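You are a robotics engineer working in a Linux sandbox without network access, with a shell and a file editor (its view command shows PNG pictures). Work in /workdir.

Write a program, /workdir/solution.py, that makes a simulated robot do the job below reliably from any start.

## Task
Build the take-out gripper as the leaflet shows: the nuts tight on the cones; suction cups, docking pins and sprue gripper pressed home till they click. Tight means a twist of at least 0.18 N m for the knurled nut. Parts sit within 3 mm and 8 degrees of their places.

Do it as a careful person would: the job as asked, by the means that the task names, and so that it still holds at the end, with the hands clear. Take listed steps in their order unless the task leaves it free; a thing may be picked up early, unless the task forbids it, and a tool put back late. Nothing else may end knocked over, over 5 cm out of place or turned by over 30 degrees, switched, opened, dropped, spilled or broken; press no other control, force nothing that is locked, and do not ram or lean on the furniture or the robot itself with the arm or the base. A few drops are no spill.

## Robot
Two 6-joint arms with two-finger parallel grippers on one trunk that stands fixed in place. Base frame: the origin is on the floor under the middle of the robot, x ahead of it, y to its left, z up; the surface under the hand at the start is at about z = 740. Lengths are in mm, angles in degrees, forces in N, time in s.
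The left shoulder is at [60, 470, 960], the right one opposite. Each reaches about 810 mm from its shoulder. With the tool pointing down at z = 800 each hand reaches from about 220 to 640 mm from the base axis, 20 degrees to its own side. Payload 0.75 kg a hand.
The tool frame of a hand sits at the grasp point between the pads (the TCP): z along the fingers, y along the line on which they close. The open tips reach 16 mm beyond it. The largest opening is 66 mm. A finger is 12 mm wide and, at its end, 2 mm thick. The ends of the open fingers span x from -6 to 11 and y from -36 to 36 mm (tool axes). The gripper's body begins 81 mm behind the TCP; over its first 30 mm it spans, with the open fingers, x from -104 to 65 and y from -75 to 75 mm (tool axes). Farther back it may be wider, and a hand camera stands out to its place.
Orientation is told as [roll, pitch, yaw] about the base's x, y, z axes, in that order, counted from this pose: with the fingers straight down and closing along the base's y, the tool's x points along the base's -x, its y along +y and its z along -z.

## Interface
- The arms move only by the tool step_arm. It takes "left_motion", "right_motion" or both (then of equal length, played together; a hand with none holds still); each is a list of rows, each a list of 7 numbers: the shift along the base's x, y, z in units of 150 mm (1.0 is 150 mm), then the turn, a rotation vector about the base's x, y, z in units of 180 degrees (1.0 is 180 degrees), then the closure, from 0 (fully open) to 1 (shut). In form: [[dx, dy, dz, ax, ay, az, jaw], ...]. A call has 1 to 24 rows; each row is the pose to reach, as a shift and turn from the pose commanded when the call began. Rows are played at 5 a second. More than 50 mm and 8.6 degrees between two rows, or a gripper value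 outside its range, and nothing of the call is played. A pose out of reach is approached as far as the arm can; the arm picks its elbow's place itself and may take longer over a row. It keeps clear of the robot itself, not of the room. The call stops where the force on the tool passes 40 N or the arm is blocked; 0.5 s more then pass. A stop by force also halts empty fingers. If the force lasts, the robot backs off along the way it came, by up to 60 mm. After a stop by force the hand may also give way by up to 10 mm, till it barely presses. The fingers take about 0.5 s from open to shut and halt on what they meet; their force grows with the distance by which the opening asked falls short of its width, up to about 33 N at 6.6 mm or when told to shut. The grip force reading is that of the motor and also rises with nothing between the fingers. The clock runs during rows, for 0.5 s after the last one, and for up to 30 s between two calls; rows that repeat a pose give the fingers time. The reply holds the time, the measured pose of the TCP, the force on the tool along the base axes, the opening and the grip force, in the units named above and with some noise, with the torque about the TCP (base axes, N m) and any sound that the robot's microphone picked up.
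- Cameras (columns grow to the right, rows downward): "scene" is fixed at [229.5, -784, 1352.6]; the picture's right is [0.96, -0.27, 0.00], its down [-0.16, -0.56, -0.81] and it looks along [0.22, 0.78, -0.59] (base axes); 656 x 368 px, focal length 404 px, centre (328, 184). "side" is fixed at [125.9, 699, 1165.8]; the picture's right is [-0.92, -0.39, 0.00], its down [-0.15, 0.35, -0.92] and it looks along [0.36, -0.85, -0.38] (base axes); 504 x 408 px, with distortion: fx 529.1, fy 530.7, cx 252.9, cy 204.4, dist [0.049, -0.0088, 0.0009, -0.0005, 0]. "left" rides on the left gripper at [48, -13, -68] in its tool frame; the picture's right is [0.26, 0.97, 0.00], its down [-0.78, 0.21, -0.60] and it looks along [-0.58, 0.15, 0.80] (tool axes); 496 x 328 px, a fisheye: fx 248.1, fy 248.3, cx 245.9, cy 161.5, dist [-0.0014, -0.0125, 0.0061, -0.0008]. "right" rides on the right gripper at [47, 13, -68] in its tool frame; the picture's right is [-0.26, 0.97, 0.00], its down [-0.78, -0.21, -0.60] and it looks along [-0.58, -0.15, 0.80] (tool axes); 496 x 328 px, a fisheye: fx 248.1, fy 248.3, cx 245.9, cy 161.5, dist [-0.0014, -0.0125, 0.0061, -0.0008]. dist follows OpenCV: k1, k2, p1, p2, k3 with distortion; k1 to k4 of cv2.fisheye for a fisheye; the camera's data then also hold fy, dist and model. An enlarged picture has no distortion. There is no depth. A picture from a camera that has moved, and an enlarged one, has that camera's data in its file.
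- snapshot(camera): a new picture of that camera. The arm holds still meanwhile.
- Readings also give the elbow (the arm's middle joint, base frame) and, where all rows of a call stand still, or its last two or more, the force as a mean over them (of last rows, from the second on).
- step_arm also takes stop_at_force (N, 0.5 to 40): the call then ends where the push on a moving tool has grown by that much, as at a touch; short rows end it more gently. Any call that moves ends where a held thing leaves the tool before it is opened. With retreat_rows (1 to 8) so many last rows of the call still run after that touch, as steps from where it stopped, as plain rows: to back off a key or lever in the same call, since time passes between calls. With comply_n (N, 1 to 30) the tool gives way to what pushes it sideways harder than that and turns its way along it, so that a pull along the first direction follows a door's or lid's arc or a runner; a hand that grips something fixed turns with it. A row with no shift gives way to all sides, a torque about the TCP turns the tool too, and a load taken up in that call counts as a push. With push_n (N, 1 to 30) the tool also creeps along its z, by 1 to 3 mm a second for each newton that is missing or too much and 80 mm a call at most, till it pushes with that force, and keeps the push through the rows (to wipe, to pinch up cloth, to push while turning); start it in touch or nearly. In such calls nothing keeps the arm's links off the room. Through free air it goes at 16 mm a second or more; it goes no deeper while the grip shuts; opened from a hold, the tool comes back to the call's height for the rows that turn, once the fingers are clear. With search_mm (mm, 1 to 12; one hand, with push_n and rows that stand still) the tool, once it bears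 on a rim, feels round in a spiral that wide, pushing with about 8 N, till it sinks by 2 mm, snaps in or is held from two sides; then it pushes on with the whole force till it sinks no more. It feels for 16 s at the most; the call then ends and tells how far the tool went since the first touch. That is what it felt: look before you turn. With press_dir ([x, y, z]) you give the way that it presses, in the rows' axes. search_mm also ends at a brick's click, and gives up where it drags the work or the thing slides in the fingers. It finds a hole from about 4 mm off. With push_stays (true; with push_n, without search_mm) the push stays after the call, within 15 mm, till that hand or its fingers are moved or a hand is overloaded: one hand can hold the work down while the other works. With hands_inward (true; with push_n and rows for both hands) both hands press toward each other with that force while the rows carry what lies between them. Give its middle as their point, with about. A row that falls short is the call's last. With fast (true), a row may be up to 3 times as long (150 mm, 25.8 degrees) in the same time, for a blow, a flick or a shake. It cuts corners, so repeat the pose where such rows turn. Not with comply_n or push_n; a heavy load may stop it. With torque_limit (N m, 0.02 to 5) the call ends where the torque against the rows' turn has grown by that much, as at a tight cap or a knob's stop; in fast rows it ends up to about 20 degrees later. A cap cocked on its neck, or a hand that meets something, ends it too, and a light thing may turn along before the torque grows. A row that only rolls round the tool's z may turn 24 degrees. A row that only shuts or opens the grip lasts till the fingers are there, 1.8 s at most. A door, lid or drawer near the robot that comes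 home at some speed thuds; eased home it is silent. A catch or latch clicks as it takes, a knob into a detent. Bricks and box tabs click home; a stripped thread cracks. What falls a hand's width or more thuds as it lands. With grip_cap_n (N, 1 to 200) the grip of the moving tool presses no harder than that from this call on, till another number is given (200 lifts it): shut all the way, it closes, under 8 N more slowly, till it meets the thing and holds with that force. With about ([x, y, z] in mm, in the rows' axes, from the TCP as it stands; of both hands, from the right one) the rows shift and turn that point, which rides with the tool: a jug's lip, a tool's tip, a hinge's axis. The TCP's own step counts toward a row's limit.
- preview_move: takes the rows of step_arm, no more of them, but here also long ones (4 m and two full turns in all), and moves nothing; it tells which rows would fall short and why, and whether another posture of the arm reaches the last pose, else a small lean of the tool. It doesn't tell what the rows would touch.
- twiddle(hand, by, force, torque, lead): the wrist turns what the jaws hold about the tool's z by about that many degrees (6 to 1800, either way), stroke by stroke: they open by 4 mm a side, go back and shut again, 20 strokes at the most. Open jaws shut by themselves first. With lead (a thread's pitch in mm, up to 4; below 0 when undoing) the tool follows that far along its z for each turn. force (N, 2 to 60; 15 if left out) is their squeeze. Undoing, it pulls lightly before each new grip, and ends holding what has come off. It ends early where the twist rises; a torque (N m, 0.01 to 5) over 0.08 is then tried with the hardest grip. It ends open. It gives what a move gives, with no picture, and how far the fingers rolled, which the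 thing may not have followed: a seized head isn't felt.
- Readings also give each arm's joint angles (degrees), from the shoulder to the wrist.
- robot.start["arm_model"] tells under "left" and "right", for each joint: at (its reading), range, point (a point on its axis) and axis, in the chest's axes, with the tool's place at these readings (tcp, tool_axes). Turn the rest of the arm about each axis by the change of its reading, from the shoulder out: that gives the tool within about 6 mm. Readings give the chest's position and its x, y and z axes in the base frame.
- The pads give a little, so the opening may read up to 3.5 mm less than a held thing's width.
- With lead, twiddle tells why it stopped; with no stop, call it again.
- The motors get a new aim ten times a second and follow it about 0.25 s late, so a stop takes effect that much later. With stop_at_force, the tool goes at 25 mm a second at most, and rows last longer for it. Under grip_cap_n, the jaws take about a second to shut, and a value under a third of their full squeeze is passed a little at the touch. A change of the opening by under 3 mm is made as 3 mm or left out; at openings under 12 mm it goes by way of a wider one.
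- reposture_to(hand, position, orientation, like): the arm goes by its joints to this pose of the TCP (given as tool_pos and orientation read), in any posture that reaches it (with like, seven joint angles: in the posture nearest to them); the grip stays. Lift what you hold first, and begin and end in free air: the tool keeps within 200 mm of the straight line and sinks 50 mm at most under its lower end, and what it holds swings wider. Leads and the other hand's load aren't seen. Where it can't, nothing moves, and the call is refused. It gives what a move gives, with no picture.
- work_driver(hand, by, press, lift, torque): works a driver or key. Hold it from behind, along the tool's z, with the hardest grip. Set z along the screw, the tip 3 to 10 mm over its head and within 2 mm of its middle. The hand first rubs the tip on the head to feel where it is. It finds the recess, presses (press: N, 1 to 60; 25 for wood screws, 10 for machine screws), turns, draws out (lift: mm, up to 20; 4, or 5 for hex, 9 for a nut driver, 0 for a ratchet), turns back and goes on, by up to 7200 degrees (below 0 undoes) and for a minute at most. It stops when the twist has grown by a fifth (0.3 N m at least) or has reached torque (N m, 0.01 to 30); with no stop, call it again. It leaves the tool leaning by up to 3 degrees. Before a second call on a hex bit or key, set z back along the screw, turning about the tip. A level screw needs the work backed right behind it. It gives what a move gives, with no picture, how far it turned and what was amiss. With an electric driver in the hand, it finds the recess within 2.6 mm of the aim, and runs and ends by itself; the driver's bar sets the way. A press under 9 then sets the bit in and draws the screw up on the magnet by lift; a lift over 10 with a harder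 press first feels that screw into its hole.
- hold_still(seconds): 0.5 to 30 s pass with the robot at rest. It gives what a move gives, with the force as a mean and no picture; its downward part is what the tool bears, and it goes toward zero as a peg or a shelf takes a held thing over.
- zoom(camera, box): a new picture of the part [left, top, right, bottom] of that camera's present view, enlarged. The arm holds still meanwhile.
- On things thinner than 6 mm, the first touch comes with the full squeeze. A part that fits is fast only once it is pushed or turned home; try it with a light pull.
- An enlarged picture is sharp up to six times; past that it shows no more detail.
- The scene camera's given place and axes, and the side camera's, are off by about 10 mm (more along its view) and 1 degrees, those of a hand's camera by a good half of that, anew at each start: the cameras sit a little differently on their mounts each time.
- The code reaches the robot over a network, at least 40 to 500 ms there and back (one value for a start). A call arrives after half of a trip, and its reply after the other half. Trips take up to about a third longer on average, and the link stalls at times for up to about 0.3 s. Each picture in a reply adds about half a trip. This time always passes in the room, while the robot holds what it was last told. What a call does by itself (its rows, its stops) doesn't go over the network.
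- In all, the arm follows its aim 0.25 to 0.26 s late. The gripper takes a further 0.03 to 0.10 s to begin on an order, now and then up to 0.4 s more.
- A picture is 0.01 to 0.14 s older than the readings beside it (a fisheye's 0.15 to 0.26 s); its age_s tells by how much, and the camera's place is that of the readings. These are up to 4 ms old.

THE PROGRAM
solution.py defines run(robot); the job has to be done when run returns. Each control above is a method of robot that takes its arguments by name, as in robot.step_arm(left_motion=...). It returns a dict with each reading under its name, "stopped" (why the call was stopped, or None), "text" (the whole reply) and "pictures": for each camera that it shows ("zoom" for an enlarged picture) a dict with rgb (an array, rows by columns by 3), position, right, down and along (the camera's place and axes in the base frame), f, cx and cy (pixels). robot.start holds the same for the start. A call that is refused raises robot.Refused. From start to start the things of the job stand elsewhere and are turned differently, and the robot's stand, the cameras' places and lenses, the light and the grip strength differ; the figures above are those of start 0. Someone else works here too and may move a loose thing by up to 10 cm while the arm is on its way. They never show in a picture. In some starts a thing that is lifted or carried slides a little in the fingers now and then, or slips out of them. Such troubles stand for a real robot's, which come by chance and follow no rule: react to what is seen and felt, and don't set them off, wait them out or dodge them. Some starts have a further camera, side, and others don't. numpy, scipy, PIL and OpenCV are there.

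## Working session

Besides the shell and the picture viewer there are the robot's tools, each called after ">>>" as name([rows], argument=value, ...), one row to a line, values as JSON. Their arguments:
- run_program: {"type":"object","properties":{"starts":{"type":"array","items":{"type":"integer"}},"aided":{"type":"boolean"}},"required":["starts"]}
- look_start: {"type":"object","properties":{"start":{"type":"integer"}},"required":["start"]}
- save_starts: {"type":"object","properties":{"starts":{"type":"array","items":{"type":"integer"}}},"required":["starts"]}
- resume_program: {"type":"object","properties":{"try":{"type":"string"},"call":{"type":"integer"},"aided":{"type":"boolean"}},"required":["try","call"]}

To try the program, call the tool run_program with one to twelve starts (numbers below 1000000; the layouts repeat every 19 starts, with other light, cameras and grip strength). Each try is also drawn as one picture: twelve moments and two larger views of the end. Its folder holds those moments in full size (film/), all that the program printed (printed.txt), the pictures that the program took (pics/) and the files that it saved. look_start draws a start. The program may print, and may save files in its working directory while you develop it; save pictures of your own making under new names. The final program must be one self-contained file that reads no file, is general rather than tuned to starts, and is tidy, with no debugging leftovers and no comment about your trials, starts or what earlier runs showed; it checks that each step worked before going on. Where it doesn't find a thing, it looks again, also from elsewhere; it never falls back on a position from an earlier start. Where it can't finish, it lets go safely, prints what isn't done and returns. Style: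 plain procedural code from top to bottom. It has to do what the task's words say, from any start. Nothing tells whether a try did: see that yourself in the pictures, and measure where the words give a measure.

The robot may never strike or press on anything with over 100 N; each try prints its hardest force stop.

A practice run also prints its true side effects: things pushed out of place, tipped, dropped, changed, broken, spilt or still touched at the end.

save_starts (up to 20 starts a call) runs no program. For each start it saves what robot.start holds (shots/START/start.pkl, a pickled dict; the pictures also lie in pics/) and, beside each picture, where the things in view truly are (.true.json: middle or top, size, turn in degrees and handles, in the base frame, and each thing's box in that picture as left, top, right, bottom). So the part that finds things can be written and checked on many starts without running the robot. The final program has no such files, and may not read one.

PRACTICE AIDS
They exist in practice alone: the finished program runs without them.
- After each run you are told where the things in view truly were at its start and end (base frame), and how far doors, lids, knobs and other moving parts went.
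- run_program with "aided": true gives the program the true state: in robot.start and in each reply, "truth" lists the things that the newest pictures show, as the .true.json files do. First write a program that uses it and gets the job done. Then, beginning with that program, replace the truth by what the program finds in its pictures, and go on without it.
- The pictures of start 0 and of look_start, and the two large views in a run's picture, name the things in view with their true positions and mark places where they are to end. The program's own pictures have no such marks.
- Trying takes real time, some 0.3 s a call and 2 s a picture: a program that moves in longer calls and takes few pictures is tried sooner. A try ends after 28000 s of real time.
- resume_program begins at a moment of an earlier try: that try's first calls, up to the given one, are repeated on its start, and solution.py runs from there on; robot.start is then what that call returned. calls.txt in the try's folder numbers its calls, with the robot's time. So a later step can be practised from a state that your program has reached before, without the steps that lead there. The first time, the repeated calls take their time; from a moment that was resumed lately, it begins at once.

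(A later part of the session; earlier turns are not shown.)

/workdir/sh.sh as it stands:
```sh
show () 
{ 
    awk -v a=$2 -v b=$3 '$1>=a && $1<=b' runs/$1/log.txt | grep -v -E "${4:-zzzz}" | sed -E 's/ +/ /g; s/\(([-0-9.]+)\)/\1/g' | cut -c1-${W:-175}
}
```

>>> run_program(starts=[114,115,117,118,119,120,122,123,126,130,131,132], aided=true)

```text
start 114: the program ran to its end; ended at 479 s after 219 calls; force stops 0; side effects: tg cone is still touched; picture: runs/023_start114/film.png
truly, at the start (base frame, mm): stand-off cone middle [544.0, -21.0, 751.0], turned 9.0 degrees; stand-off cone middle [269.0, -59.0, 751.0], turned -110.0 degrees; stand-off cone middle [339.0, -5.0, 751.0], turned 125.0 degrees; stand-off cone middle [447.0, 83.0, 751.0], turned 43.0 degrees; knurled nut middle [338.0, 92.0, 747.0], turned 1.0 degrees; suction cup middle [284.0, -378.0, 753.0], turned 76.0 degrees; knurled nut middle [489.0, 278.0, 747.0], turned -138.0 degrees; suction cup middle [441.0, -408.0, 753.0], turned -148.0 degrees; knurled nut middle [394.0, 240.0, 747.0], turned -170.0 degrees; suction cup middle [474.0, -216.0, 753.0], turned 97.0 degrees; knurled nut middle [377.0, -307.0, 747.0], turned -78.0 degrees; suction cup middle [547.0, -176.0, 753.0], turned 80.0 degrees; docking pin middle [320.0, -140.0, 786.0], turned -90.0 degrees; docking pin middle [320.0, -200.0, 786.0], turned -90.0 degrees; sprue gripper middle [388.0, -202.0, 780.0], turned -132.0 degrees
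truly, at the end (base frame, mm): stand-off cone middle [497.0, -17.0, 801.0], turned 12.0 degrees; stand-off cone middle [413.0, -103.0, 801.0], turned -119.0 degrees; stand-off cone middle [293.0, -13.0, 938.0], turned 34.0 degrees; stand-off cone middle [413.0, -17.0, 801.0], turned 84.0 degrees; knurled nut middle [338.0, 92.0, 747.0], turned 1.0 degrees; suction cup middle [284.0, -378.0, 753.0], turned 76.0 degrees; knurled nut middle [489.0, 278.0, 747.0], turned -138.0 degrees; suction cup middle [441.0, -408.0, 753.0], turned -148.0 degrees; knurled nut middle [394.0, 240.0, 747.0], turned -170.0 degrees; suction cup middle [474.0, -216.0, 753.0], turned 97.0 degrees; knurled nut middle [377.0, -307.0, 747.0], turned -78.0 degrees; suction cup middle [547.0, -176.0, 753.0], turned 80.0 degrees; docking pin middle [320.0, -140.0, 786.0], turned -90.0 degrees; docking pin middle [320.0, -200.0, 786.0], turned -90.0 degrees; sprue gripper middle [388.0, -202.0, 780.0], turned -132.0 degrees
Stopped: no place was found for the cone in the hand.
The right hand could not be withdrawn: no place was found for the cone in the hand.
Not done: 1 cone(s) to set on the studs, 4 nut(s) to tighten, 1 sprue gripper to press home, 4 suction cup(s) to press home, 2 docking pin(s) to press home.

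start 115: the program ran to its end; ended at 1762 s after 1129 calls; force stops 0; side effects: none; picture: runs/023_start115/film.png
truly, at the start (base frame, mm): stand-off cone middle [251.0, 343.0, 751.0], turned 173.0 degrees; stand-off cone middle [388.0, 299.0, 751.0], turned 169.0 degrees; stand-off cone middle [315.0, 227.0, 751.0], turned 123.0 degrees; stand-off cone middle [456.0, 275.0, 751.0], turned 7.0 degrees; knurled nut middle [382.0, 448.0, 747.0], turned -163.0 degrees; suction cup middle [367.0, -71.0, 753.0], turned -23.0 degrees; knurled nut middle [505.0, 141.0, 747.0], turned -120.0 degrees; suction cup middle [510.0, -14.0, 753.0], turned 2.0 degrees; knurled nut middle [306.0, 343.0, 747.0], turned 57.0 degrees; suction cup middle [442.0, -4.0, 753.0], turned 154.0 degrees; knurled nut middle [464.0, 379.0, 747.0], turned -118.0 degrees; suction cup middle [219.0, -33.0, 753.0], turned 49.0 degrees; docking pin middle [270.0, 60.0, 786.0], turned -90.0 degrees; docking pin middle [270.0, 0.0, 786.0], turned -90.0 degrees; sprue gripper middle [339.0, -165.0, 780.0], turned 59.0 degrees
truly, at the end (base frame, mm): stand-off cone middle [363.0, 183.0, 801.0], turned 162.0 degrees; stand-off cone middle [447.0, 96.0, 801.0], turned 69.0 degrees; stand-off cone middle [447.0, 183.0, 801.0], turned 82.0 degrees; stand-off cone middle [363.0, 96.0, 801.0], turned 59.0 degrees; knurled nut middle [447.0, 96.0, 819.0], turned 124.0 degrees; suction cup middle [447.0, 183.0, 849.0], turned -13.0 degrees; knurled nut middle [363.0, 96.0, 819.0], turned 179.0 degrees; suction cup middle [447.0, 96.0, 849.0], turned 9.0 degrees; knurled nut middle [363.0, 183.0, 819.0], turned 2.0 degrees; suction cup middle [363.0, 97.0, 849.0],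 turned 153.0 degrees; knurled nut middle [447.0, 184.0, 819.0], turned 144.0 degrees; suction cup middle [363.0, 183.0, 849.0], turned 155.0 degrees; docking pin middle [407.0, 38.0, 819.0], turned -83.0 degrees; docking pin middle [406.0, 239.0, 819.0], turned -49.0 degrees; sprue gripper middle [405.0, 140.0, 818.0], turned -89.0 degrees
The take-out gripper is built.

start 117: the program ran to its end; ended at 2143 s after 1233 calls; force stops 2, the hardest at 57 N; side effects: none; picture: runs/023_start117/film.png
truly, at the start (base frame, mm): stand-off cone middle [412.0, 290.0, 751.0], turned 104.0 degrees; stand-off cone middle [392.0, -89.0, 751.0], turned 42.0 degrees; stand-off cone middle [659.0, 273.0, 751.0], turned 78.0 degrees; stand-off cone middle [614.0, 63.0, 751.0], turned -69.0 degrees; knurled nut middle [401.0, 201.0, 747.0], turned -132.0 degrees; suction cup middle [461.0, -209.0, 753.0], turned 97.0 degrees; knurled nut middle [416.0, 44.0, 747.0], turned 92.0 degrees; suction cup middle [484.0, -371.0, 753.0], turned 27.0 degrees; knurled nut middle [347.0, -9.0, 747.0], turned -147.0 degrees; suction cup middle [320.0, -113.0, 753.0], turned 120.0 degrees; knurled nut middle [564.0, 158.0, 747.0], turned 67.0 degrees; suction cup middle [618.0, -141.0, 753.0], turned 150.0 degrees; docking pin middle [370.0, -140.0, 786.0], turned -90.0 degrees; docking pin middle [370.0, -200.0, 786.0], turned -90.0 degrees; sprue gripper middle [641.0, -278.0, 780.0], turned 104.0 degrees
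truly, at the end (base frame, mm): stand-off cone middle [547.0, -17.0, 801.0], turned -101.0 degrees; stand-off cone middle [547.0, -103.0, 801.0], turned 135.0 degrees; stand-off cone middle [463.0, -16.0, 801.0], turned 49.0 degrees; stand-off cone middle [463.0, -103.0, 801.0], turned -111.0 degrees; knurled nut middle [547.0, -17.0, 819.0], turned -39.0 degrees; suction cup middle [463.0, -17.0, 849.0], turned 75.0 degrees; knurled nut middle [547.0, -104.0, 819.0], turned 27.0 degrees; suction cup middle [463.0, -104.0, 849.0], turned 62.0 degrees; knurled nut middle [463.0, -104.0, 819.0], turned 163.0 degrees; suction cup middle [547.0, -17.0, 849.0], turned -161.0 degrees; knurled nut middle [463.0, -17.0, 819.0], turned -5.0 degrees; suction cup middle [547.0, -104.0, 849.0], turned 175.0 degrees; docking pin middle [505.0, 40.0, 819.0], turned -72.0 degrees; docking pin middle [506.0, -160.0, 819.0], turned -98.0 degrees; sprue gripper middle [505.0, -60.0, 818.0], turned 87.0 degrees
The take-out gripper is built.

start 118: the program ran to its end; ended at 1931 s after 1247 calls; force stops 0; side effects: none; picture: runs/023_start118/film.png
truly, at the start (base frame, mm): stand-off cone middle [458.0, 188.0, 751.0], turned 76.0 degrees; stand-off cone middle [264.0, 92.0, 751.0], turned -52.0 degrees; stand-off cone middle [381.0, 213.0, 751.0], turned -10.0 degrees; stand-off cone middle [600.0, 186.0, 751.0], turned -89.0 degrees; knurled nut middle [357.0, 131.0, 747.0], turned 118.0 degrees; suction cup middle [356.0, -15.0, 753.0], turned 0.0 degrees; knurled nut middle [298.0, -3.0, 747.0], turned -54.0 degrees; suction cup middle [462.0, -386.0, 753.0], turned -97.0 degrees; knurled nut middle [412.0, 78.0, 747.0], turned -115.0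 degrees; suction cup middle [534.0, -254.0, 753.0], turned 87.0 degrees; knurled nut middle [571.0, 4.0, 747.0], turned -172.0 degrees; suction cup middle [376.0, -338.0, 753.0], turned 142.0 degrees; docking pin middle [320.0, -140.0, 786.0], turned -90.0 degrees; docking pin middle [320.0, -200.0, 786.0], turned -90.0 degrees; sprue gripper middle [472.0, -292.0, 780.0], turned -98.0 degrees; leaflet middle [748.0, -104.0, 873.0], turned -84.0 degrees
truly, at the end (base frame, mm): stand-off cone middle [413.0, -103.0, 801.0], turned 26.0 degrees; stand-off cone middle [497.0, -104.0, 801.0], turned -133.0 degrees; stand-off cone middle [413.0, -16.0, 801.0], turned 109.0 degrees; stand-off cone middle [497.0, -17.0, 801.0], turned 178.0 degrees; knurled nut middle [413.0, -17.0, 819.0], turned 31.0 degrees; suction cup middle [413.0, -16.0, 849.0], turned 37.0 degrees; knurled nut middle [413.0, -103.0, 819.0], turned -101.0 degrees; suction cup middle [413.0, -103.0, 849.0], turned -60.0 degrees; knurled nut middle [497.0, -16.0, 819.0], turned 172.0 degrees; suction cup middle [497.0, -16.0, 849.0], turned 133.0 degrees; knurled nut middle [497.0, -103.0, 819.0], turned 140.0 degrees; suction cup middle [497.0, -103.0, 849.0], turned -112.0 degrees; docking pin middle [455.0, 40.0, 819.0], turned -49.0 degrees; docking pin middle [455.0, -160.0, 819.0], turned -103.0 degrees; sprue gripper middle [455.0, -60.0, 818.0], turned -87.0 degrees
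The take-out gripper is built.

start 119: the program ran to its end; ended at 2153 s after 1244 calls; force stops 0; side effects: none; picture: runs/023_start119/film.png
truly, at the start (base frame, mm): stand-off cone middle [474.0, 215.0, 751.0], turned 16.0 degrees; stand-off cone middle [424.0, 317.0, 751.0], turned -24.0 degrees; stand-off cone middle [353.0, 241.0, 751.0], turned 56.0 degrees; stand-off cone middle [331.0, 22.0, 751.0], turned 104.0 degrees; knurled nut middle [295.0, 93.0, 747.0], turned 128.0 degrees; suction cup middle [469.0, -330.0, 753.0], turned -94.0 degrees; knurled nut middle [383.0, 144.0, 747.0], turned 13.0 degrees; suction cup middle [519.0, -321.0, 753.0], turned -108.0 degrees; knurled nut middle [547.0, 173.0, 747.0], turned 74.0 degrees; suction cup middle [495.0, -162.0, 753.0], turned 79.0 degrees; knurled nut middle [594.0, 88.0, 747.0], turned -180.0 degrees; suction cup middle [565.0, -38.0, 753.0], turned 126.0 degrees; docking pin middle [320.0, -90.0, 786.0], turned -90.0 degrees; docking pin middle [320.0, -150.0, 786.0], turned -90.0 degrees; sprue gripper middle [352.0, -251.0, 780.0], turned -70.0 degrees
truly, at the end (base frame, mm): stand-off cone middle [497.0, 33.0, 801.0], turned -5.0 degrees; stand-off cone middle [413.0, 33.0, 801.0], turned 39.0 degrees; stand-off cone middle [413.0, -53.0, 801.0], turned 100.0 degrees; stand-off cone middle [497.0, -54.0, 801.0], turned 95.0 degrees; knurled nut middle [497.0, -54.0, 819.0], turned 97.0 degrees; suction cup middle [413.0, -54.0, 849.0], turned -69.0 degrees; knurled nut middle [413.0, 33.0, 819.0], turned -138.0 degrees; suction cup middle [413.0, 33.0, 849.0], turned -73.0 degrees; knurled nut middle [497.0, 33.0, 819.0], turned 40.0 degrees;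 suction cup middle [497.0, 33.0, 849.0], turned 53.0 degrees; knurled nut middle [413.0, -54.0, 819.0], turned 138.0 degrees; suction cup middle [497.0, -54.0, 849.0], turned -161.0 degrees; docking pin middle [455.0, 90.0, 819.0], turned -68.0 degrees; docking pin middle [455.0, -109.0, 819.0], turned -103.0 degrees; sprue gripper middle [455.0, -10.0, 818.0], turned -93.0 degrees
The take-out gripper is built.

start 120: the program ran to its end; ended at 1953 s after 1007 calls; force stops 0; side effects: none; picture: runs/023_start120/film.png
truly, at the start (base frame, mm): stand-off cone middle [359.0, 166.0, 751.0], turned 100.0 degrees; stand-off cone middle [457.0, -206.0, 751.0], turned 0.0 degrees; stand-off cone middle [206.0, 59.0, 751.0], turned 174.0 degrees; stand-off cone middle [457.0, -67.0, 751.0], turned 150.0 degrees; knurled nut middle [294.0, 247.0, 747.0], turned -146.0 degrees; suction cup middle [454.0, -425.0, 753.0], turned -175.0 degrees; knurled nut middle [471.0, 167.0, 747.0], turned -77.0 degrees; suction cup middle [312.0, -384.0, 753.0], turned 54.0 degrees; knurled nut middle [222.0, -35.0, 747.0], turned 8.0 degrees; suction cup middle [304.0, 26.0, 753.0], turned -1.0 degrees; knurled nut middle [222.0, 183.0, 747.0], turned -5.0 degrees; suction cup middle [273.0, -228.0, 753.0], turned 1.0 degrees; docking pin middle [220.0, -190.0, 786.0], turned -90.0 degrees; docking pin middle [220.0, -250.0, 786.0], turned -90.0 degrees; sprue gripper middle [371.0, -272.0, 780.0], turned -78.0 degrees; leaflet middle [641.0, -153.0, 873.0], turned -95.0 degrees
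truly, at the end (base frame, mm): stand-off cone middle [313.0, -67.0, 801.0], turned 79.0 degrees; stand-off cone middle [397.0, -153.0, 801.0], turned 39.0 degrees; stand-off cone middle [397.0, -67.0, 801.0], turned -75.0 degrees; stand-off cone middle [313.0, -154.0, 801.0], turned 20.0 degrees; knurled nut middle [397.0, -66.0, 819.0], turned -88.0 degrees; suction cup middle [397.0, -66.0, 849.0], turned -133.0 degrees; knurled nut middle [313.0, -66.0, 819.0], turned -122.0 degrees; suction cup middle [397.0, -154.0, 849.0], turned 75.0 degrees; knurled nut middle [397.0, -154.0, 819.0], turned 179.0 degrees; suction cup middle [313.0, -67.0, 849.0], turned 13.0 degrees; knurled nut middle [313.0, -153.0, 819.0], turned 76.0 degrees; suction cup middle [313.0, -153.0, 849.0], turned 23.0 degrees; docking pin middle [356.0, -8.0, 819.0], turned 161.0 degrees; docking pin middle [356.0, -209.0, 819.0], turned 129.0 degrees; sprue gripper middle [355.0, -110.0, 818.0], turned -92.0 degrees
The take-out gripper is built.

start 122: the program ran to its end; ended at 1891 s after 1143 calls; force stops 0; side effects: none; picture: runs/023_start122/film.png
truly, at the start (base frame, mm): stand-off cone middle [490.0, 152.0, 751.0], turned 1.0 degrees; stand-off cone middle [580.0, 208.0, 751.0], turned 108.0 degrees; stand-off cone middle [547.0, -39.0, 751.0], turned 152.0 degrees; stand-off cone middle [478.0, 59.0, 751.0], turned -4.0 degrees; knurled nut middle [332.0, 171.0, 747.0], turned 75.0 degrees; suction cup middle [570.0, -292.0, 753.0], turned -53.0 degrees; knurled nut middle [360.0, -38.0, 747.0], turned 35.0 degrees; suction cup middle [395.0, -362.0, 753.0], turned 84.0 degrees; knurled nut middle [407.0, 131.0, 747.0], turned -70.0 degrees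; suction cup middle [514.0, -248.0, 753.0], turned 105.0 degrees; knurled nut middle [299.0, -110.0, 747.0], turned 45.0 degrees; suction cup middle [414.0, -308.0, 753.0], turned -146.0 degrees; docking pin middle [320.0, -190.0, 786.0], turned -90.0 degrees; docking pin middle [320.0, -250.0, 786.0], turned -90.0 degrees; sprue gripper middle [373.0, -102.0, 780.0], turned -147.0 degrees
truly, at the end (base frame, mm): stand-off cone middle [497.0, -67.0, 801.0], turned -119.0 degrees; stand-off cone middle [413.0, -154.0, 801.0], turned 134.0 degrees; stand-off cone middle [497.0, -153.0, 801.0], turned 173.0 degrees; stand-off cone middle [413.0, -67.0, 801.0], turned -44.0 degrees; knurled nut middle [497.0, -67.0, 819.0], turned 168.0 degrees; suction cup middle [497.0, -154.0, 849.0], turned -33.0 degrees; knurled nut middle [497.0, -154.0, 819.0], turned 33.0 degrees; suction cup middle [413.0, -154.0, 849.0], turned 110.0 degrees; knurled nut middle [413.0, -67.0, 819.0], turned -158.0 degrees; suction cup middle [497.0, -67.0, 849.0], turned 47.0 degrees; knurled nut middle [413.0, -154.0, 819.0], turned 24.0 degrees; suction cup middle [413.0, -67.0, 849.0], turned -127.0 degrees; docking pin middle [455.0, -9.0, 819.0], turned -119.0 degrees; docking pin middle [457.0, -209.0, 819.0], turned -97.0 degrees; sprue gripper middle [455.0, -110.0, 818.0], turned -88.0 degrees
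The take-out gripper is built.

start 123: the program ran to its end; ended at 308 s after 167 calls; force stops 0; side effects: tg cone is still touched; picture: runs/023_start123/film.png
truly, at the start (base frame, mm): stand-off cone middle [398.0, 73.0, 751.0], turned -40.0 degrees; stand-off cone middle [346.0, 161.0, 751.0], turned 7.0 degrees; stand-off cone middle [423.0, 358.0, 751.0], turned 72.0 degrees; stand-off cone middle [478.0, 189.0, 751.0], turned -124.0 degrees; knurled nut middle [597.0, -109.0, 747.0], turned -126.0 degrees; suction cup middle [351.0, -72.0, 753.0], turned 30.0 degrees; knurled nut middle [419.0, 135.0, 747.0], turned -11.0 degrees; suction cup middle [477.0, -398.0, 753.0], turned 16.0 degrees; knurled nut middle [408.0, 209.0, 747.0], turned -37.0 degrees; suction cup middle [467.0, -246.0, 753.0], turned -136.0 degrees; knurled nut middle [592.0, 101.0, 747.0], turned -130.0 degrees; suction cup middle [587.0, -193.0, 753.0], turned -101.0 degrees; docking pin middle [370.0, -140.0, 786.0], turned -90.0 degrees; docking pin middle [370.0, -200.0, 786.0], turned -90.0 degrees; sprue gripper middle [328.0, 62.0, 780.0], turned -106.0 degrees
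truly, at the end (base frame, mm): stand-off cone middle [398.0, 73.0, 751.0], turned -40.0 degrees; stand-off cone middle [346.0, 160.0, 925.0], turned 6.0 degrees; stand-off cone middle [547.0, -17.0, 801.0], turned -68.0 degrees; stand-off cone middle [463.0, -16.0, 801.0], turned -145.0 degrees; knurled nut middle [597.0, -109.0, 747.0], turned -126.0 degrees; suction cup middle [351.0, -72.0, 753.0], turned 30.0 degrees; knurled nut middle [419.0, 135.0, 747.0], turned -11.0 degrees; suction cup middle [477.0, -398.0, 753.0], turned 16.0 degrees; knurled nut middle [408.0, 209.0, 747.0], turned -37.0 degrees; suction cup middle [467.0, -246.0, 753.0], turned -136.0 degrees; knurled nut middle [592.0, 101.0, 747.0], turned -130.0 degrees; suction cup middle [587.0, -193.0, 753.0], turned -101.0 degrees; docking pin middle [370.0, -140.0, 786.0], turned -90.0 degrees; docking pin middle [370.0, -200.0, 786.0], turned -90.0 degrees; sprue gripper middle [328.0, 62.0, 780.0], turned -106.0 degrees
Stopped: no place was found for the cone in the hand.
The left hand could not be withdrawn: no place was found for the cone in the hand.
Not done: 2 cone(s) to set on the studs, 4 nut(s) to tighten, 1 sprue gripper to press home, 4 suction cup(s) to press home, 2 docking pin(s) to press home.

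start 126: the program ran to its end; ended at 1785 s after 1136 calls; force stops 0; side effects: none; picture: runs/023_start126/film.png
truly, at the start (base frame, mm): stand-off cone middle [243.0, 16.0, 751.0], turned 115.0 degrees; stand-off cone middle [434.0, 181.0, 751.0], turned -31.0 degrees; stand-off cone middle [609.0, 166.0, 751.0], turned -116.0 degrees; stand-off cone middle [329.0, 168.0, 751.0], turned 10.0 degrees; knurled nut middle [526.0, 178.0, 747.0], turned 152.0 degrees; suction cup middle [523.0, -101.0, 753.0], turned -35.0 degrees; knurled nut middle [441.0, 123.0, 747.0], turned 44.0 degrees; suction cup middle [335.0, -232.0, 753.0], turned 32.0 degrees; knurled nut middle [228.0, -206.0, 747.0], turned -75.0 degrees; suction cup middle [367.0, -398.0, 753.0], turned -22.0 degrees; knurled nut middle [305.0, -7.0, 747.0], turned 64.0 degrees; suction cup middle [436.0, -253.0, 753.0], turned -154.0 degrees; docking pin middle [270.0, -140.0, 786.0], turned -90.0 degrees; docking pin middle [270.0, -200.0, 786.0], turned -90.0 degrees; sprue gripper middle [372.0, -309.0, 780.0], turned -130.0 degrees; leaflet middle [663.0, -158.0, 873.0], turned -91.0 degrees
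truly, at the end (base frame, mm): stand-off cone middle [447.0, -103.0, 801.0], turned 155.0 degrees; stand-off cone middle [447.0, -16.0, 801.0], turned -42.0 degrees; stand-off cone middle [363.0, -104.0, 801.0], turned -146.0 degrees; stand-off cone middle [363.0, -17.0, 801.0], turned 142.0 degrees; knurled nut middle [363.0, -16.0, 819.0], turned -126.0 degrees; suction cup middle [447.0, -17.0, 849.0], turned 45.0 degrees; knurled nut middle [447.0, -17.0, 819.0], turned 19.0 degrees; suction cup middle [363.0, -103.0, 849.0], turned 44.0 degrees; knurled nut middle [363.0, -103.0, 819.0], turned -96.0 degrees; suction cup middle [363.0, -16.0, 849.0], turned 31.0 degrees; knurled nut middle [447.0, -104.0, 819.0], turned 92.0 degrees; suction cup middle [447.0, -104.0, 849.0], turned -147.0 degrees; docking pin middle [405.0, 40.0, 819.0], turned -121.0 degrees; docking pin middle [405.0, -160.0, 819.0], turned -104.0 degrees; sprue gripper middle [405.0, -60.0, 818.0], turned -89.0 degrees
The take-out gripper is built.

start 130: the program ran to its end; ended at 2601 s after 1400 calls; force stops 0; side effects: none; picture: runs/023_start130/film.png
truly, at the start (base frame, mm): stand-off cone middle [344.0, 298.0, 751.0], turned -79.0 degrees; stand-off cone middle [590.0, 367.0, 751.0], turned -29.0 degrees; stand-off cone middle [543.0, 216.0, 751.0], turned -45.0 degrees; stand-off cone middle [610.0, 157.0, 751.0], turned -164.0 degrees; knurled nut middle [596.0, 288.0, 747.0], turned 70.0 degrees; suction cup middle [604.0, 7.0, 753.0], turned 49.0 degrees; knurled nut middle [384.0, 120.0, 747.0], turned 76.0 degrees; suction cup middle [517.0, -178.0, 753.0], turned 1.0 degrees; knurled nut middle [521.0, 427.0, 747.0], turned -142.0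 degrees; suction cup middle [397.0, -261.0, 753.0], turned 11.0 degrees; knurled nut middle [405.0, 244.0, 747.0], turned 36.0 degrees; suction cup middle [325.0, -222.0, 753.0], turned -168.0 degrees; docking pin middle [370.0, -40.0, 786.0], turned -90.0 degrees; docking pin middle [370.0, -100.0, 786.0], turned -90.0 degrees; sprue gripper middle [595.0, -219.0, 780.0], turned 139.0 degrees
truly, at the end (base frame, mm): stand-off cone middle [547.0, -4.0, 801.0], turned 39.0 degrees; stand-off cone middle [463.0, 84.0, 801.0], turned -9.0 degrees; stand-off cone middle [547.0, 83.0, 801.0], turned -55.0 degrees; stand-off cone middle [463.0, -4.0, 801.0], turned 126.0 degrees; knurled nut middle [547.0, 83.0, 819.0], turned 33.0 degrees; suction cup middle [624.0, -67.0, 752.0], turned 23.0 degrees; knurled nut middle [547.0, -4.0, 819.0], turned -36.0 degrees; suction cup middle [508.0, -204.0, 752.0], turned -17.0 degrees; knurled nut middle [463.0, -4.0, 819.0], turned 159.0 degrees; suction cup middle [547.0, -4.0, 849.0], turned -86.0 degrees; knurled nut middle [463.0, 83.0, 819.0], turned -83.0 degrees; suction cup middle [463.0, 83.0, 849.0], turned -95.0 degrees; docking pin middle [370.0, -40.0, 786.0], turned -90.0 degrees; docking pin middle [370.0, -100.0, 786.0], turned -90.0 degrees; sprue gripper middle [505.0, 40.0, 818.0], turned 85.0 degrees
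Stopped: a cup was not where it had been seen.
Not done: 2 suction cup(s) to press home, 2 docking pin(s) to press home.

start 131: the program ran to its end; ended at 1875 s after 1216 calls; force stops 0; side effects: none; picture: runs/023_start131/film.png
truly, at the start (base frame, mm): stand-off cone middle [445.0, 372.0, 751.0], turned -178.0 degrees; stand-off cone middle [411.0, -152.0, 751.0], turned -99.0 degrees; stand-off cone middle [452.0, 283.0, 751.0], turned 50.0 degrees; stand-off cone middle [289.0, 243.0, 751.0], turned 149.0 degrees; knurled nut middle [512.0, -10.0, 747.0], turned 162.0 degrees; suction cup middle [304.0, -263.0, 753.0], turned -112.0 degrees; knurled nut middle [391.0, 327.0, 747.0], turned 47.0 degrees; suction cup middle [517.0, -69.0, 753.0], turned -107.0 degrees; knurled nut middle [291.0, 172.0, 747.0], turned -85.0 degrees; suction cup middle [342.0, -336.0, 753.0], turned -150.0 degrees; knurled nut middle [518.0, 102.0, 747.0], turned 42.0 degrees; suction cup middle [487.0, -128.0, 753.0], turned 46.0 degrees; docking pin middle [270.0, -90.0, 786.0], turned -90.0 degrees; docking pin middle [270.0, -150.0, 786.0], turned -90.0 degrees; sprue gripper middle [385.0, 121.0, 780.0], turned 115.0 degrees; leaflet middle [668.0, -24.0, 873.0], turned -90.0 degrees
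truly, at the end (base frame, mm): stand-off cone middle [447.0, 33.0, 801.0], turned 122.0 degrees; stand-off cone middle [447.0, -54.0, 801.0], turned -133.0 degrees; stand-off cone middle [363.0, -54.0, 801.0], turned 10.0 degrees; stand-off cone middle [363.0, 34.0, 801.0], turned 160.0 degrees; knurled nut middle [363.0, -54.0, 819.0], turned 29.0 degrees; suction cup middle [447.0, 33.0, 849.0], turned 164.0 degrees; knurled nut middle [447.0, -54.0, 819.0], turned -63.0 degrees; suction cup middle [447.0, -54.0, 849.0], turned -161.0 degrees; knurled nut middle [363.0, 33.0, 819.0], turned -116.0 degrees; suction cup middle [363.0, -54.0, 849.0], turned -124.0 degrees; knurled nut middle [447.0, 33.0, 819.0], turned -30.0 degrees; suction cup middle [363.0, 33.0, 849.0], turned -58.0 degrees; docking pin middle [405.0, 90.0, 818.0], turned -32.0 degrees; docking pin middle [404.0, -111.0, 819.0], turned -97.0 degrees; sprue gripper middle [405.0, -10.0, 818.0], turned 104.0 degrees
The take-out gripper is built.

start 132: the program ran to its end; ended at 2644 s after 1517 calls; force stops 0; side effects: none; picture: runs/023_start132/film.png
truly, at the start (base frame, mm): stand-off cone middle [342.0, 87.0, 751.0], turned 31.0 degrees; stand-off cone middle [422.0, 37.0, 751.0], turned 107.0 degrees; stand-off cone middle [399.0, 184.0, 751.0], turned -103.0 degrees; stand-off cone middle [560.0, 195.0, 751.0], turned -160.0 degrees; knurled nut middle [422.0, 260.0, 747.0], turned -2.0 degrees; suction cup middle [598.0, -246.0, 753.0], turned 121.0 degrees; knurled nut middle [399.0, 407.0, 747.0], turned -130.0 degrees; suction cup middle [454.0, -196.0, 753.0], turned -36.0 degrees; knurled nut middle [494.0, 228.0, 747.0], turned 122.0 degrees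; suction cup middle [527.0, -315.0, 753.0], turned 64.0 degrees; knurled nut middle [495.0, 289.0, 747.0], turned 99.0 degrees; suction cup middle [550.0, -140.0, 753.0], turned -56.0 degrees; docking pin middle [370.0, -40.0, 786.0], turned -90.0 degrees; docking pin middle [370.0, -100.0, 786.0], turned -90.0 degrees; sprue gripper middle [502.0, -175.0, 780.0], turned -8.0 degrees
truly, at the end (base frame, mm): stand-off cone middle [547.0, -3.0, 801.0], turned 52.0 degrees; stand-off cone middle [463.0, -3.0, 801.0], turned 58.0 degrees; stand-off cone middle [463.0, 83.0, 801.0], turned -113.0 degrees; stand-off cone middle [547.0, 84.0, 801.0], turned -131.0 degrees; knurled nut middle [547.0, -4.0, 819.0], turned 68.0 degrees; suction cup middle [547.0, -4.0, 849.0], turned 88.0 degrees; knurled nut middle [463.0, 83.0, 819.0], turned 147.0 degrees; suction cup middle [547.0, 83.0, 849.0], turned -109.0 degrees; knurled nut middle [547.0, 83.0, 819.0], turned 60.0 degrees; suction cup middle [463.0, -4.0, 849.0], turned 100.0 degrees; knurled nut middle [463.0, -4.0, 819.0], turned 81.0 degrees; suction cup middle [463.0, 83.0, 849.0], turned -85.0 degrees; docking pin middle [506.0, 140.0, 819.0], turned -39.0 degrees; docking pin middle [505.0, -61.0, 819.0], turned -105.0 degrees; sprue gripper middle [505.0, 40.0, 818.0], turned -88.0 degrees
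The take-out gripper is built.
```

```bash
cd /workdir; . ./sh.sh; W=220; show 023_start114 195 230 'creep|steer' | head -24; echo; show 023_start123 145 170 'creep|steer' | head -24; echo; grep -E "sprue|jaws" runs/023_start131/log.txt | sed -E 's/ +/ /g' | cut -c1-220 | tail -24
```

```text
 196 409 down err [ 0.3 -0.1 -0.2] F [-1.5 -1.7 1.2] Tz 0.01 gap 44.9
 197 410 shut err [0.9 0.6 0.3] F [0. 0.2 1.6] Tz 0.07 gap 33.7
 200 413 inhand cone [6.9 0. 2.7] (([1.2, 1.1, 0.6]), ([0.2, 1.9, 0.1]), 0.92, 69) None
 204 426 inhand cone [8.1 1.1 3.3] (([-0.3, -0.3, 0.5]), ([-0.1, -0.1, -0.1]), 0.84, 64) None
 204 426 TROUBLE the cone can't be brought to its place as it is held
 206 430 TROUBLE no place was found for the cone in the hand
 208 436 TROUBLE no place was found for the cone in the hand
 210 443 TROUBLE no place was found for the cone in the hand
 212 449 TROUBLE no place was found for the cone in the hand
 213 454 TROUBLE no place was found for the cone in the hand
 214 458 TROUBLE no place was found for the cone in the hand
 215 462 TROUBLE no place was found for the cone in the hand
 216 467 TROUBLE no place was found for the cone in the hand
 217 471 TROUBLE no place was found for the cone in the hand
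 218 475 TROUBLE no place was found for the cone in the hand
 219 479 TROUBLE no place was found for the cone in the hand
 219 479 TROUBLE no place was found for the cone in the hand

 148 252 down err [-0.3 -0.5 -0.9] F [-1.9 1.8 2.1] Tz -0.02 gap 44.8
 149 253 shut err [ 0.1 -0.7 -1.1] F [-1.8 1.4 2.8] Tz -0.09 gap 34.7
 152 256 inhand cone [ 8.1 0. 17.7] (([ 0.4, -0.3, 1. ]), ([ 0.1, -0.7, -0.1]), 0.57, 17) None
 152 256 INHAND other [-16.8 -0.2 -13.4] [ 0.1 -1. -0.1] 0.73 ('TRUE', [346.0, 160.0, 797.0], 7.0, 0)
 152 256 TROUBLE the cone can't be brought to its place as it is held
 154 260 TROUBLE no place was found for the cone in the hand
 156 266 TROUBLE no place was found for the cone in the hand
 158 273 TROUBLE no place was found for the cone in the hand
 159 277 TROUBLE no place was found for the cone in the hand
 160 281 TROUBLE no place was found for the cone in the hand
 161 284 TROUBLE no place was found for the cone in the hand
 162 288 TROUBLE no place was found for the cone in the hand
 163 292 TROUBLE no place was found for the cone in the hand
 164 296 TROUBLE no place was found for the cone in the hand
 165 299 TROUBLE no place was found for the cone in the hand
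 166 304 TROUBLE no place was found for the cone in the hand
 167 308 TROUBLE no place was found for the cone in the hand
 167 308 TROUBLE no place was found for the cone in the hand

 46 92 new sprue [379.9 118.4 775. ] [-0. -0. 1.] 0.66 ('TRUE', [385.0, 121.0, 780.0], 115.0, 0)
 731 1167 plan sprue [381.6 117.9 740. ] [-0. -0. 1.] [ 0. 0. -12.] left score -11.5 shift None z [ 0. -0.1 -1. ] (([ 0., 0., -12.]), ([0., 0., 1.]))
 736 1185 inspect sprue [380.1 118.5 740. ] (([ 0., -0., 0.]), (0.81), 1.6, (0.95), (0.73), (0.0)) ('TRUE', [385.0, 121.0, 780.0], 115.0, 0)
 736 1185 jaws -4.0 None
 739 1195 inspect sprue [380.1 118.5 740. ] (([0. , 0.3, 0. ]), (0.67), 1.6, (1.0), (0.51), (0.0)) ('TRUE', [385.0, 121.0, 780.0], 115.0, 0)
 739 1195 jaws 25.0 [239.3 238.7]
 753 1222 inhand sprue [10.8 0. 34.2] (([-0.2, 0.2, -1. ]), ([ 0.2, -0. , -0.1]), (0.94), (85)) None
 753 1222 jaws -14.500000000000002 None False ('TRUE', [385.0, 121.0, 831.0], 114.0, 1)
 755 1226 inhand sprue [10.7 0.2 33.2] (([-0.3, 0.1, 0.3]), ([-0.1, -0.6, 0.1]), (0.91), (86)) None
 755 1226 jaws -15.5 [224. 453.4] False ('TRUE', [408.0, -9.0, 845.0], 91.0, 1)
 769 1247 inhand sprue [10.4 0.2 33.5] (([-0.5, 0. , 0.6]), ([-0.1, -1.1, 0. ]), (0.88), (95)) None
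 769 1247 jaws 1.0 [223.3 454.1] False ('TRUE', [407.0, -10.0, 855.0], 106.0, 1)
 792 1272 in place sprue (([ 0.1, -0.5, -0.7]), (0.92), (99), (0.71)) ('TRUE', [405.0, -10.0, 818.0], 104.0, 0)
 792 1272 CHECKPOINT sprue
```

```bash
cd /workdir; for r in runs/023_*; do echo "== $r"; grep -E "TROUBLE|TRAVEL|LOST|OTHER|INHAND|!!" $r/log.txt | grep -v -E "snap|torque grew" | sed -E 's/ +/ /g' | cut -c1-170 | uniq -c -f2 | head -14; done
```

```text
== runs/023_start114
      1  148 283 !! [] stopped in row 5 (right hand): the held thing left the tool; the commanded pose is now the measured one
      1  148 284 TROUBLE the right hand was stopped: stopped in row 5 (right hand): the held thing left the tool; the commanded pose is now the measured one
      1  149 285 LOST cone [335.7 -5.5 783.7] 0.0
      1  204 426 TROUBLE the cone can't be brought to its place as it is held
     12  206 430 TROUBLE no place was found for the cone in the hand
== runs/023_start115
      1  782 1267 INHAND other [-0.1 1.1 2.4] [ -5.2 0. -12.4] 0.82 ('TRUE', [216.0, -25.0, 789.0], 49.0, 1)
      1  782 1267 TRAVEL spare -1.7063853304411793 [13.1 25.7]
== runs/023_start117
      1  50 115 !! [] stopped in row 18 (left hand): the force on the tool passed its limit at 52 N (the readings are from after the stop); the commanded pose is now the measured
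      1  50 120 TROUBLE the left hand was stopped: stopped in row 18 (left hand): the force on the tool passed its limit at 52 N (the readings are from after the stop); the comma
      1 1186 2069 !! [] stopped in row 19 (left hand): the force on the tool passed its limit at 57 N (the readings are from after the stop); the commanded pose is now the measur
      1 1186 2074 TROUBLE the left hand was stopped: stopped in row 19 (left hand): the force on the tool passed its limit at 57 N (the readings are from after the stop); the com
== runs/023_start118
      1  243 409 INHAND other [-0.4 -0.1 0.1] [ 0. 6.4 -0.1] 0.95 ('TRUE', [496.0, -102.0, 872.0], -173.0, 7)
      1  393 640 TROUBLE the right fingers met something on their way down
      1 1016 1620 INHAND other [ 0.3 0.3 -0.9] [ 0.3 -0.5 0. ] 0.89 ('TRUE', [502.0, -107.0, 867.0], -114.0, 2)
== runs/023_start119
      1  51 116 TROUBLE a cone was not where it had been seen
      1  873 1590 INHAND other [-0.8 2.1 -1.9] [ 2.7 -1.3 10. ] 0.9 ('TRUE', [565.0, -43.0, 796.0], 126.0, 4)
      1  892 1621 INHAND other [-0.2 0. -0.3] [ 0.2 -0.8 -0.7] 0.84 ('TRUE', [492.0, 29.0, 884.0], 124.0, 2)
      1  907 1644 TROUBLE the cup can't be brought to its place as it is held
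== runs/023_start120
      1  59 146 TRAVEL spare -6.478720650022375 [ 7.2 27.2]
      1  302 625 TROUBLE a nut was not where it had been seen
== runs/023_start122
      1  175 322 TROUBLE a cone was not where it had been seen
      1  193 355 INHAND other [-1.4 0.1 -0.7] [-0. -4.8 0. ] 0.67 ('TRUE', [669.0, 167.0, 795.0], 113.0, 0)
      1  193 355 TRAVEL spare -5.757378913154646 [14.7 24.5]
      1  988 1680 TROUBLE the cup would not go into its place
== runs/023_start123
      1  104 190 INHAND other [-0.1 0.5 3. ] [-0.3 2.2 0.2] 0.83 ('TRUE', [547.0, -16.0, 874.0], -68.0, 3)
      1  152 256 INHAND other [-16.8 -0.2 -13.4] [ 0.1 -1. -0.1] 0.73 ('TRUE', [346.0, 160.0, 797.0], 7.0, 0)
      1  152 256 TROUBLE the cone can't be brought to its place as it is held
     13  154 260 TROUBLE no place was found for the cone in the hand
== runs/023_start126
== runs/023_start130
      1  577 936 TROUBLE the right fingers met something on their way down
      2  988 1767 TROUBLE a cup was not where it had been seen
      1 1029 1867 TROUBLE the cup can't be brought to its place as it is held
      2 1146 2029 TROUBLE a cup was not where it had been seen
      1 1189 2152 OTHER REST [609.5 -12.5 752.3] [ 0.2 -0.9 0.3] 0.81
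      1 1210 2201 TROUBLE a cup was not where it had been seen
      1 1234 2265 OTHER REST [623.3 -70.6 752.3] [-0.2 0.9 0.3] 0.68
      7 1258 2311 TROUBLE a cup was not where it had been seen
== runs/023_start131
      1 1137 1761 TROUBLE the pin would not go into its place
== runs/023_start132
      1  777 1453 TROUBLE the fingers did not shut on the nut
      1  794 1475 TROUBLE the right fingers met something on their way down
      1  959 1794 TROUBLE the fingers did not shut on the nut
      1  973 1811 !! [] stopped in row 8 (right hand): the held thing left the tool; the commanded pose is now the measured one
      1 1000 1851 TROUBLE the fingers did not shut on the nut
      1 1244 2216 TROUBLE the cup can't be brought to its place as it is held
      3 1268 2258 TROUBLE the cup would not go into its place
      1 1318 2333 TROUBLE the cup can't be brought to its place as it is held
      1 1340 2361 TROUBLE the cup would not go into its place
      1 1412 2476 TROUBLE the left fingers met something on their way down
```

```bash
cd /workdir; . ./sh.sh; W=220; show 023_start117 44 56 'creep|steer' | head; sed -n '48,53p' runs/023_start117/texts.txt | cut -c1-420; show 023_start117 1180 1196 'creep|steer' | head; sed -n '1184,1189p' runs/023_start117/texts.txt | cut -c1-420; cat mont.py; cat runs/023_start117/calls.txt | sed -n '48,53p' | cut -c1-300
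```

```text
 48 100 new cone [394.8 -91.9 751. ] [-0. 0. 1.] 1.0 ('TRUE', [392.0, -89.0, 751.0], 42.0, 0)
 48 100 new cone [618.2 58.5 751. ] [ 0. -0. 1.] 0.47 ('TRUE', [614.0, 63.0, 751.0], -69.0, 0)
 48 100 new cone [663.6 267. 751. ] [-0. -0. 1.] 0.54 ('TRUE', [659.0, 273.0, 751.0], 78.0, 0)
 48 100 new nut [350.9 -10.9 747. ] [-0. 0. 1.] 0.94 ('TRUE', [347.0, -9.0, 747.0], -147.0, 0)
 48 100 new nut [419.5 40.7 747. ] [-0. 0. 1.] 1.0 ('TRUE', [416.0, 44.0, 747.0], 92.0, 0)
 48 100 new nut [405.8 198.7 747. ] [-0. 0. 1.] 0.65 ('TRUE', [401.0, 201.0, 747.0], -132.0, 0)
 48 100 new cup [ 462.4 -212.9 753. ] [ 0. -0. 1.] 0.91 ('TRUE', [461.0, -209.0, 753.0], 97.0, 0)
 48 100 new cup [ 620.4 -145.9 753. ] [-0. -0. 1.] 0.68 ('TRUE', [618.0, -141.0, 753.0], 150.0, 0)
 48 100 new nut [568.5 152.9 747. ] [0. 0. 1.] 0.7 ('TRUE', [564.0, 158.0, 747.0], 67.0, 0)
 48 100 new cone [417. 286. 751.] [-0. -0. 1.] 0.96 ('TRUE', [412.0, 290.0, 751.0], 104.0, 0)
48 t=None zoom {'camera': 'left', 'box': [70.0, 0.0, 420.0, 250.0]} stopped=None gap=None,None | 0.94 times; it has an f, cx and cy of its own
49 t=115.3 step_arm {'left_motion': (3, [0.0, 0.0, 0.0, 0.0, 0.0, 0.0, 0.318])} stopped=None gap=45.1,66.0 | 
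50 t=119.5 step_arm {'left_motion': (21, [2.351, -2.039, -1.028, -0.132, -0.165, -0.145, 0.318])} stopped=stopped in row 18 (left hand): the force on the tool passed its limit at 52 N (the readings are from after the stop); the commanded pose is now the measured one gap=45.3,66.0 | stops so far: 1, the hardest at 52 N / stopped in row 18 (left hand): the force on the tool passed its limit at 52 N (the readings are fr
51 t=121.6 step_arm {'left_motion': (7, [0.019, -0.002, 0.336, -0.001, -0.004, 0.002, 0.318])} stopped=None gap=45.1,66.0 | stops so far: 1, the hardest at 52 N
52 t=128.5 step_arm {'left_motion': (8, [0.106, -0.149, -0.368, -0.017, -0.023, -0.004, 0.318])} stopped=None gap=45.1,66.0 | stops so far: 1, the hardest at 52 N
53 t=None zoom {'camera': 'left', 'box': [70.0, 0.0, 420.0, 250.0]} stopped=None gap=None,None | 0.94 times; it has an f, cx and cy of its own
1182 2057 in place pin (([0.3, 0.6, 2.7]), 0.78, 114, 0.66) ('TRUE', [506.0, -160.0, 819.0], -98.0, 1)
1182 2057 confirm 1.0 0.66
1182 2057 plan pin [ 372.5 -142.6 745. ] [0. 0. 1.] [ 0. 100. -13.] left score -3.0 shift None z [ 0.3 -0.5 -0.8] (([ 0., 100., -13.]), ([0., 0., 1.]))
1186 2069 !! [] stopped in row 19 (left hand): the force on the tool passed its limit at 57 N (the readings are from after the stop); the commanded pose is now the measured one
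1186 2074 TROUBLE the left hand was stopped: stopped in row 19 (left hand): the force on the tool passed its limit at 57 N (the readings are from after the stop); the commanded pose is now the measured one
1187 2076 plan pin [ 372.5 -142.6 745. ] [0. 0. 1.] [ 0. 100. -13.] left score -3.0 shift None z [ 0.3 -0.5 -0.8] (([ 0., 100., -13.]), ([0., 0., 1.]))
1189 2080 inspect pin [ 372.4 -142.6 745. ] (([-0., -0., 0.]), 0.77, 1.7, 0.71, 0.75, 0.0) ('TRUE', [370.0, -140.0, 786.0], -90.0, 0)
1184 t=2063.6 step_arm {'left_motion': (3, [0.0, 0.0, 0.0, 0.0, 0.0, 0.0, 0.576])} stopped=None gap=28.3,28.1 | stops so far: 1, the hardest at 52 N
1185 t=2069.3 step_arm {'left_motion': (24, [1.367, -1.771, -0.077, 0.141, -0.016, -0.636, 0.576])} stopped=None gap=28.3,28.1 | stops so far: 1, the hardest at 52 N
1186 t=2073.7 step_arm {'left_motion': (24, [-0.881, -2.256, -1.037, 0.153, -0.079, -0.544, 0.576])} stopped=stopped in row 19 (left hand): the force on the tool passed its limit at 57 N (the readings are from after the stop); the commanded pose is now the measured one gap=29.9,28.1 | stops so far: 2, the hardest at 57 N / stopped in row 19 (left hand): the force on the tool passed its limit at 57 N (the readings are
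1187 t=2075.8 step_arm {'left_motion': (7, [-0.033, -0.014, 0.123, 0.004, 0.009, -0.015, 0.576])} stopped=None gap=27.6,28.1 | stops so far: 2, the hardest at 57 N
1188 t=2080.5 step_arm {'left_motion': (17, [-0.452, -0.605, -0.378, -0.006, -0.058, -0.105, 0.576])} stopped=None gap=28.1,28.1 | stops so far: 2, the hardest at 57 N
1189 t=None zoom {'camera': 'left', 'box': [70.0, 0.0, 420.0, 250.0]} stopped=None gap=None,None | 0.94 times; it has an f, cx and cy of its own
import sys,cv2,numpy as np
def mont(fs,out,cols=3,size=None,label=True):
    ims=[cv2.imread(f) if isinstance(f,str) else f for f in fs]
    if size: ims=[cv2.resize(i,(size,int(size*i.shape[0]/i.shape[1])),interpolation=cv2.INTER_AREA) for i in ims]
    H=max(i.shape[0] for i in ims);W=max(i.shape[1] for i in ims)
    o=[]
    for f,i in zip(fs,ims):
        i=cv2.copyMakeBorder(i,0,H-i.shape[0]+2,0,W-i.shape[1]+2,0)
        if label and isinstance(f,str): cv2.putText(i,f.split('/')[-1][:-4],(3,14),0,0.45,(0,255,255),1)
        o.append(i)
    while len(o)%cols:o.append(o[0]*0)
    cv2.imwrite(out,np.vstack([np.hstack(o[k:k+cols]) for k in range(0,len(o),cols)]))
if __name__=='__main__':
    mont(sys.argv[3:],'v/a.png',int(sys.argv[1]),int(sys.argv[2]) or None)
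48 99.6 s zoom
49 115.3 s step_arm
50 119.5 s step_arm
51 121.6 s step_arm
52 128.5 s step_arm
53 128.6 s zoom
```

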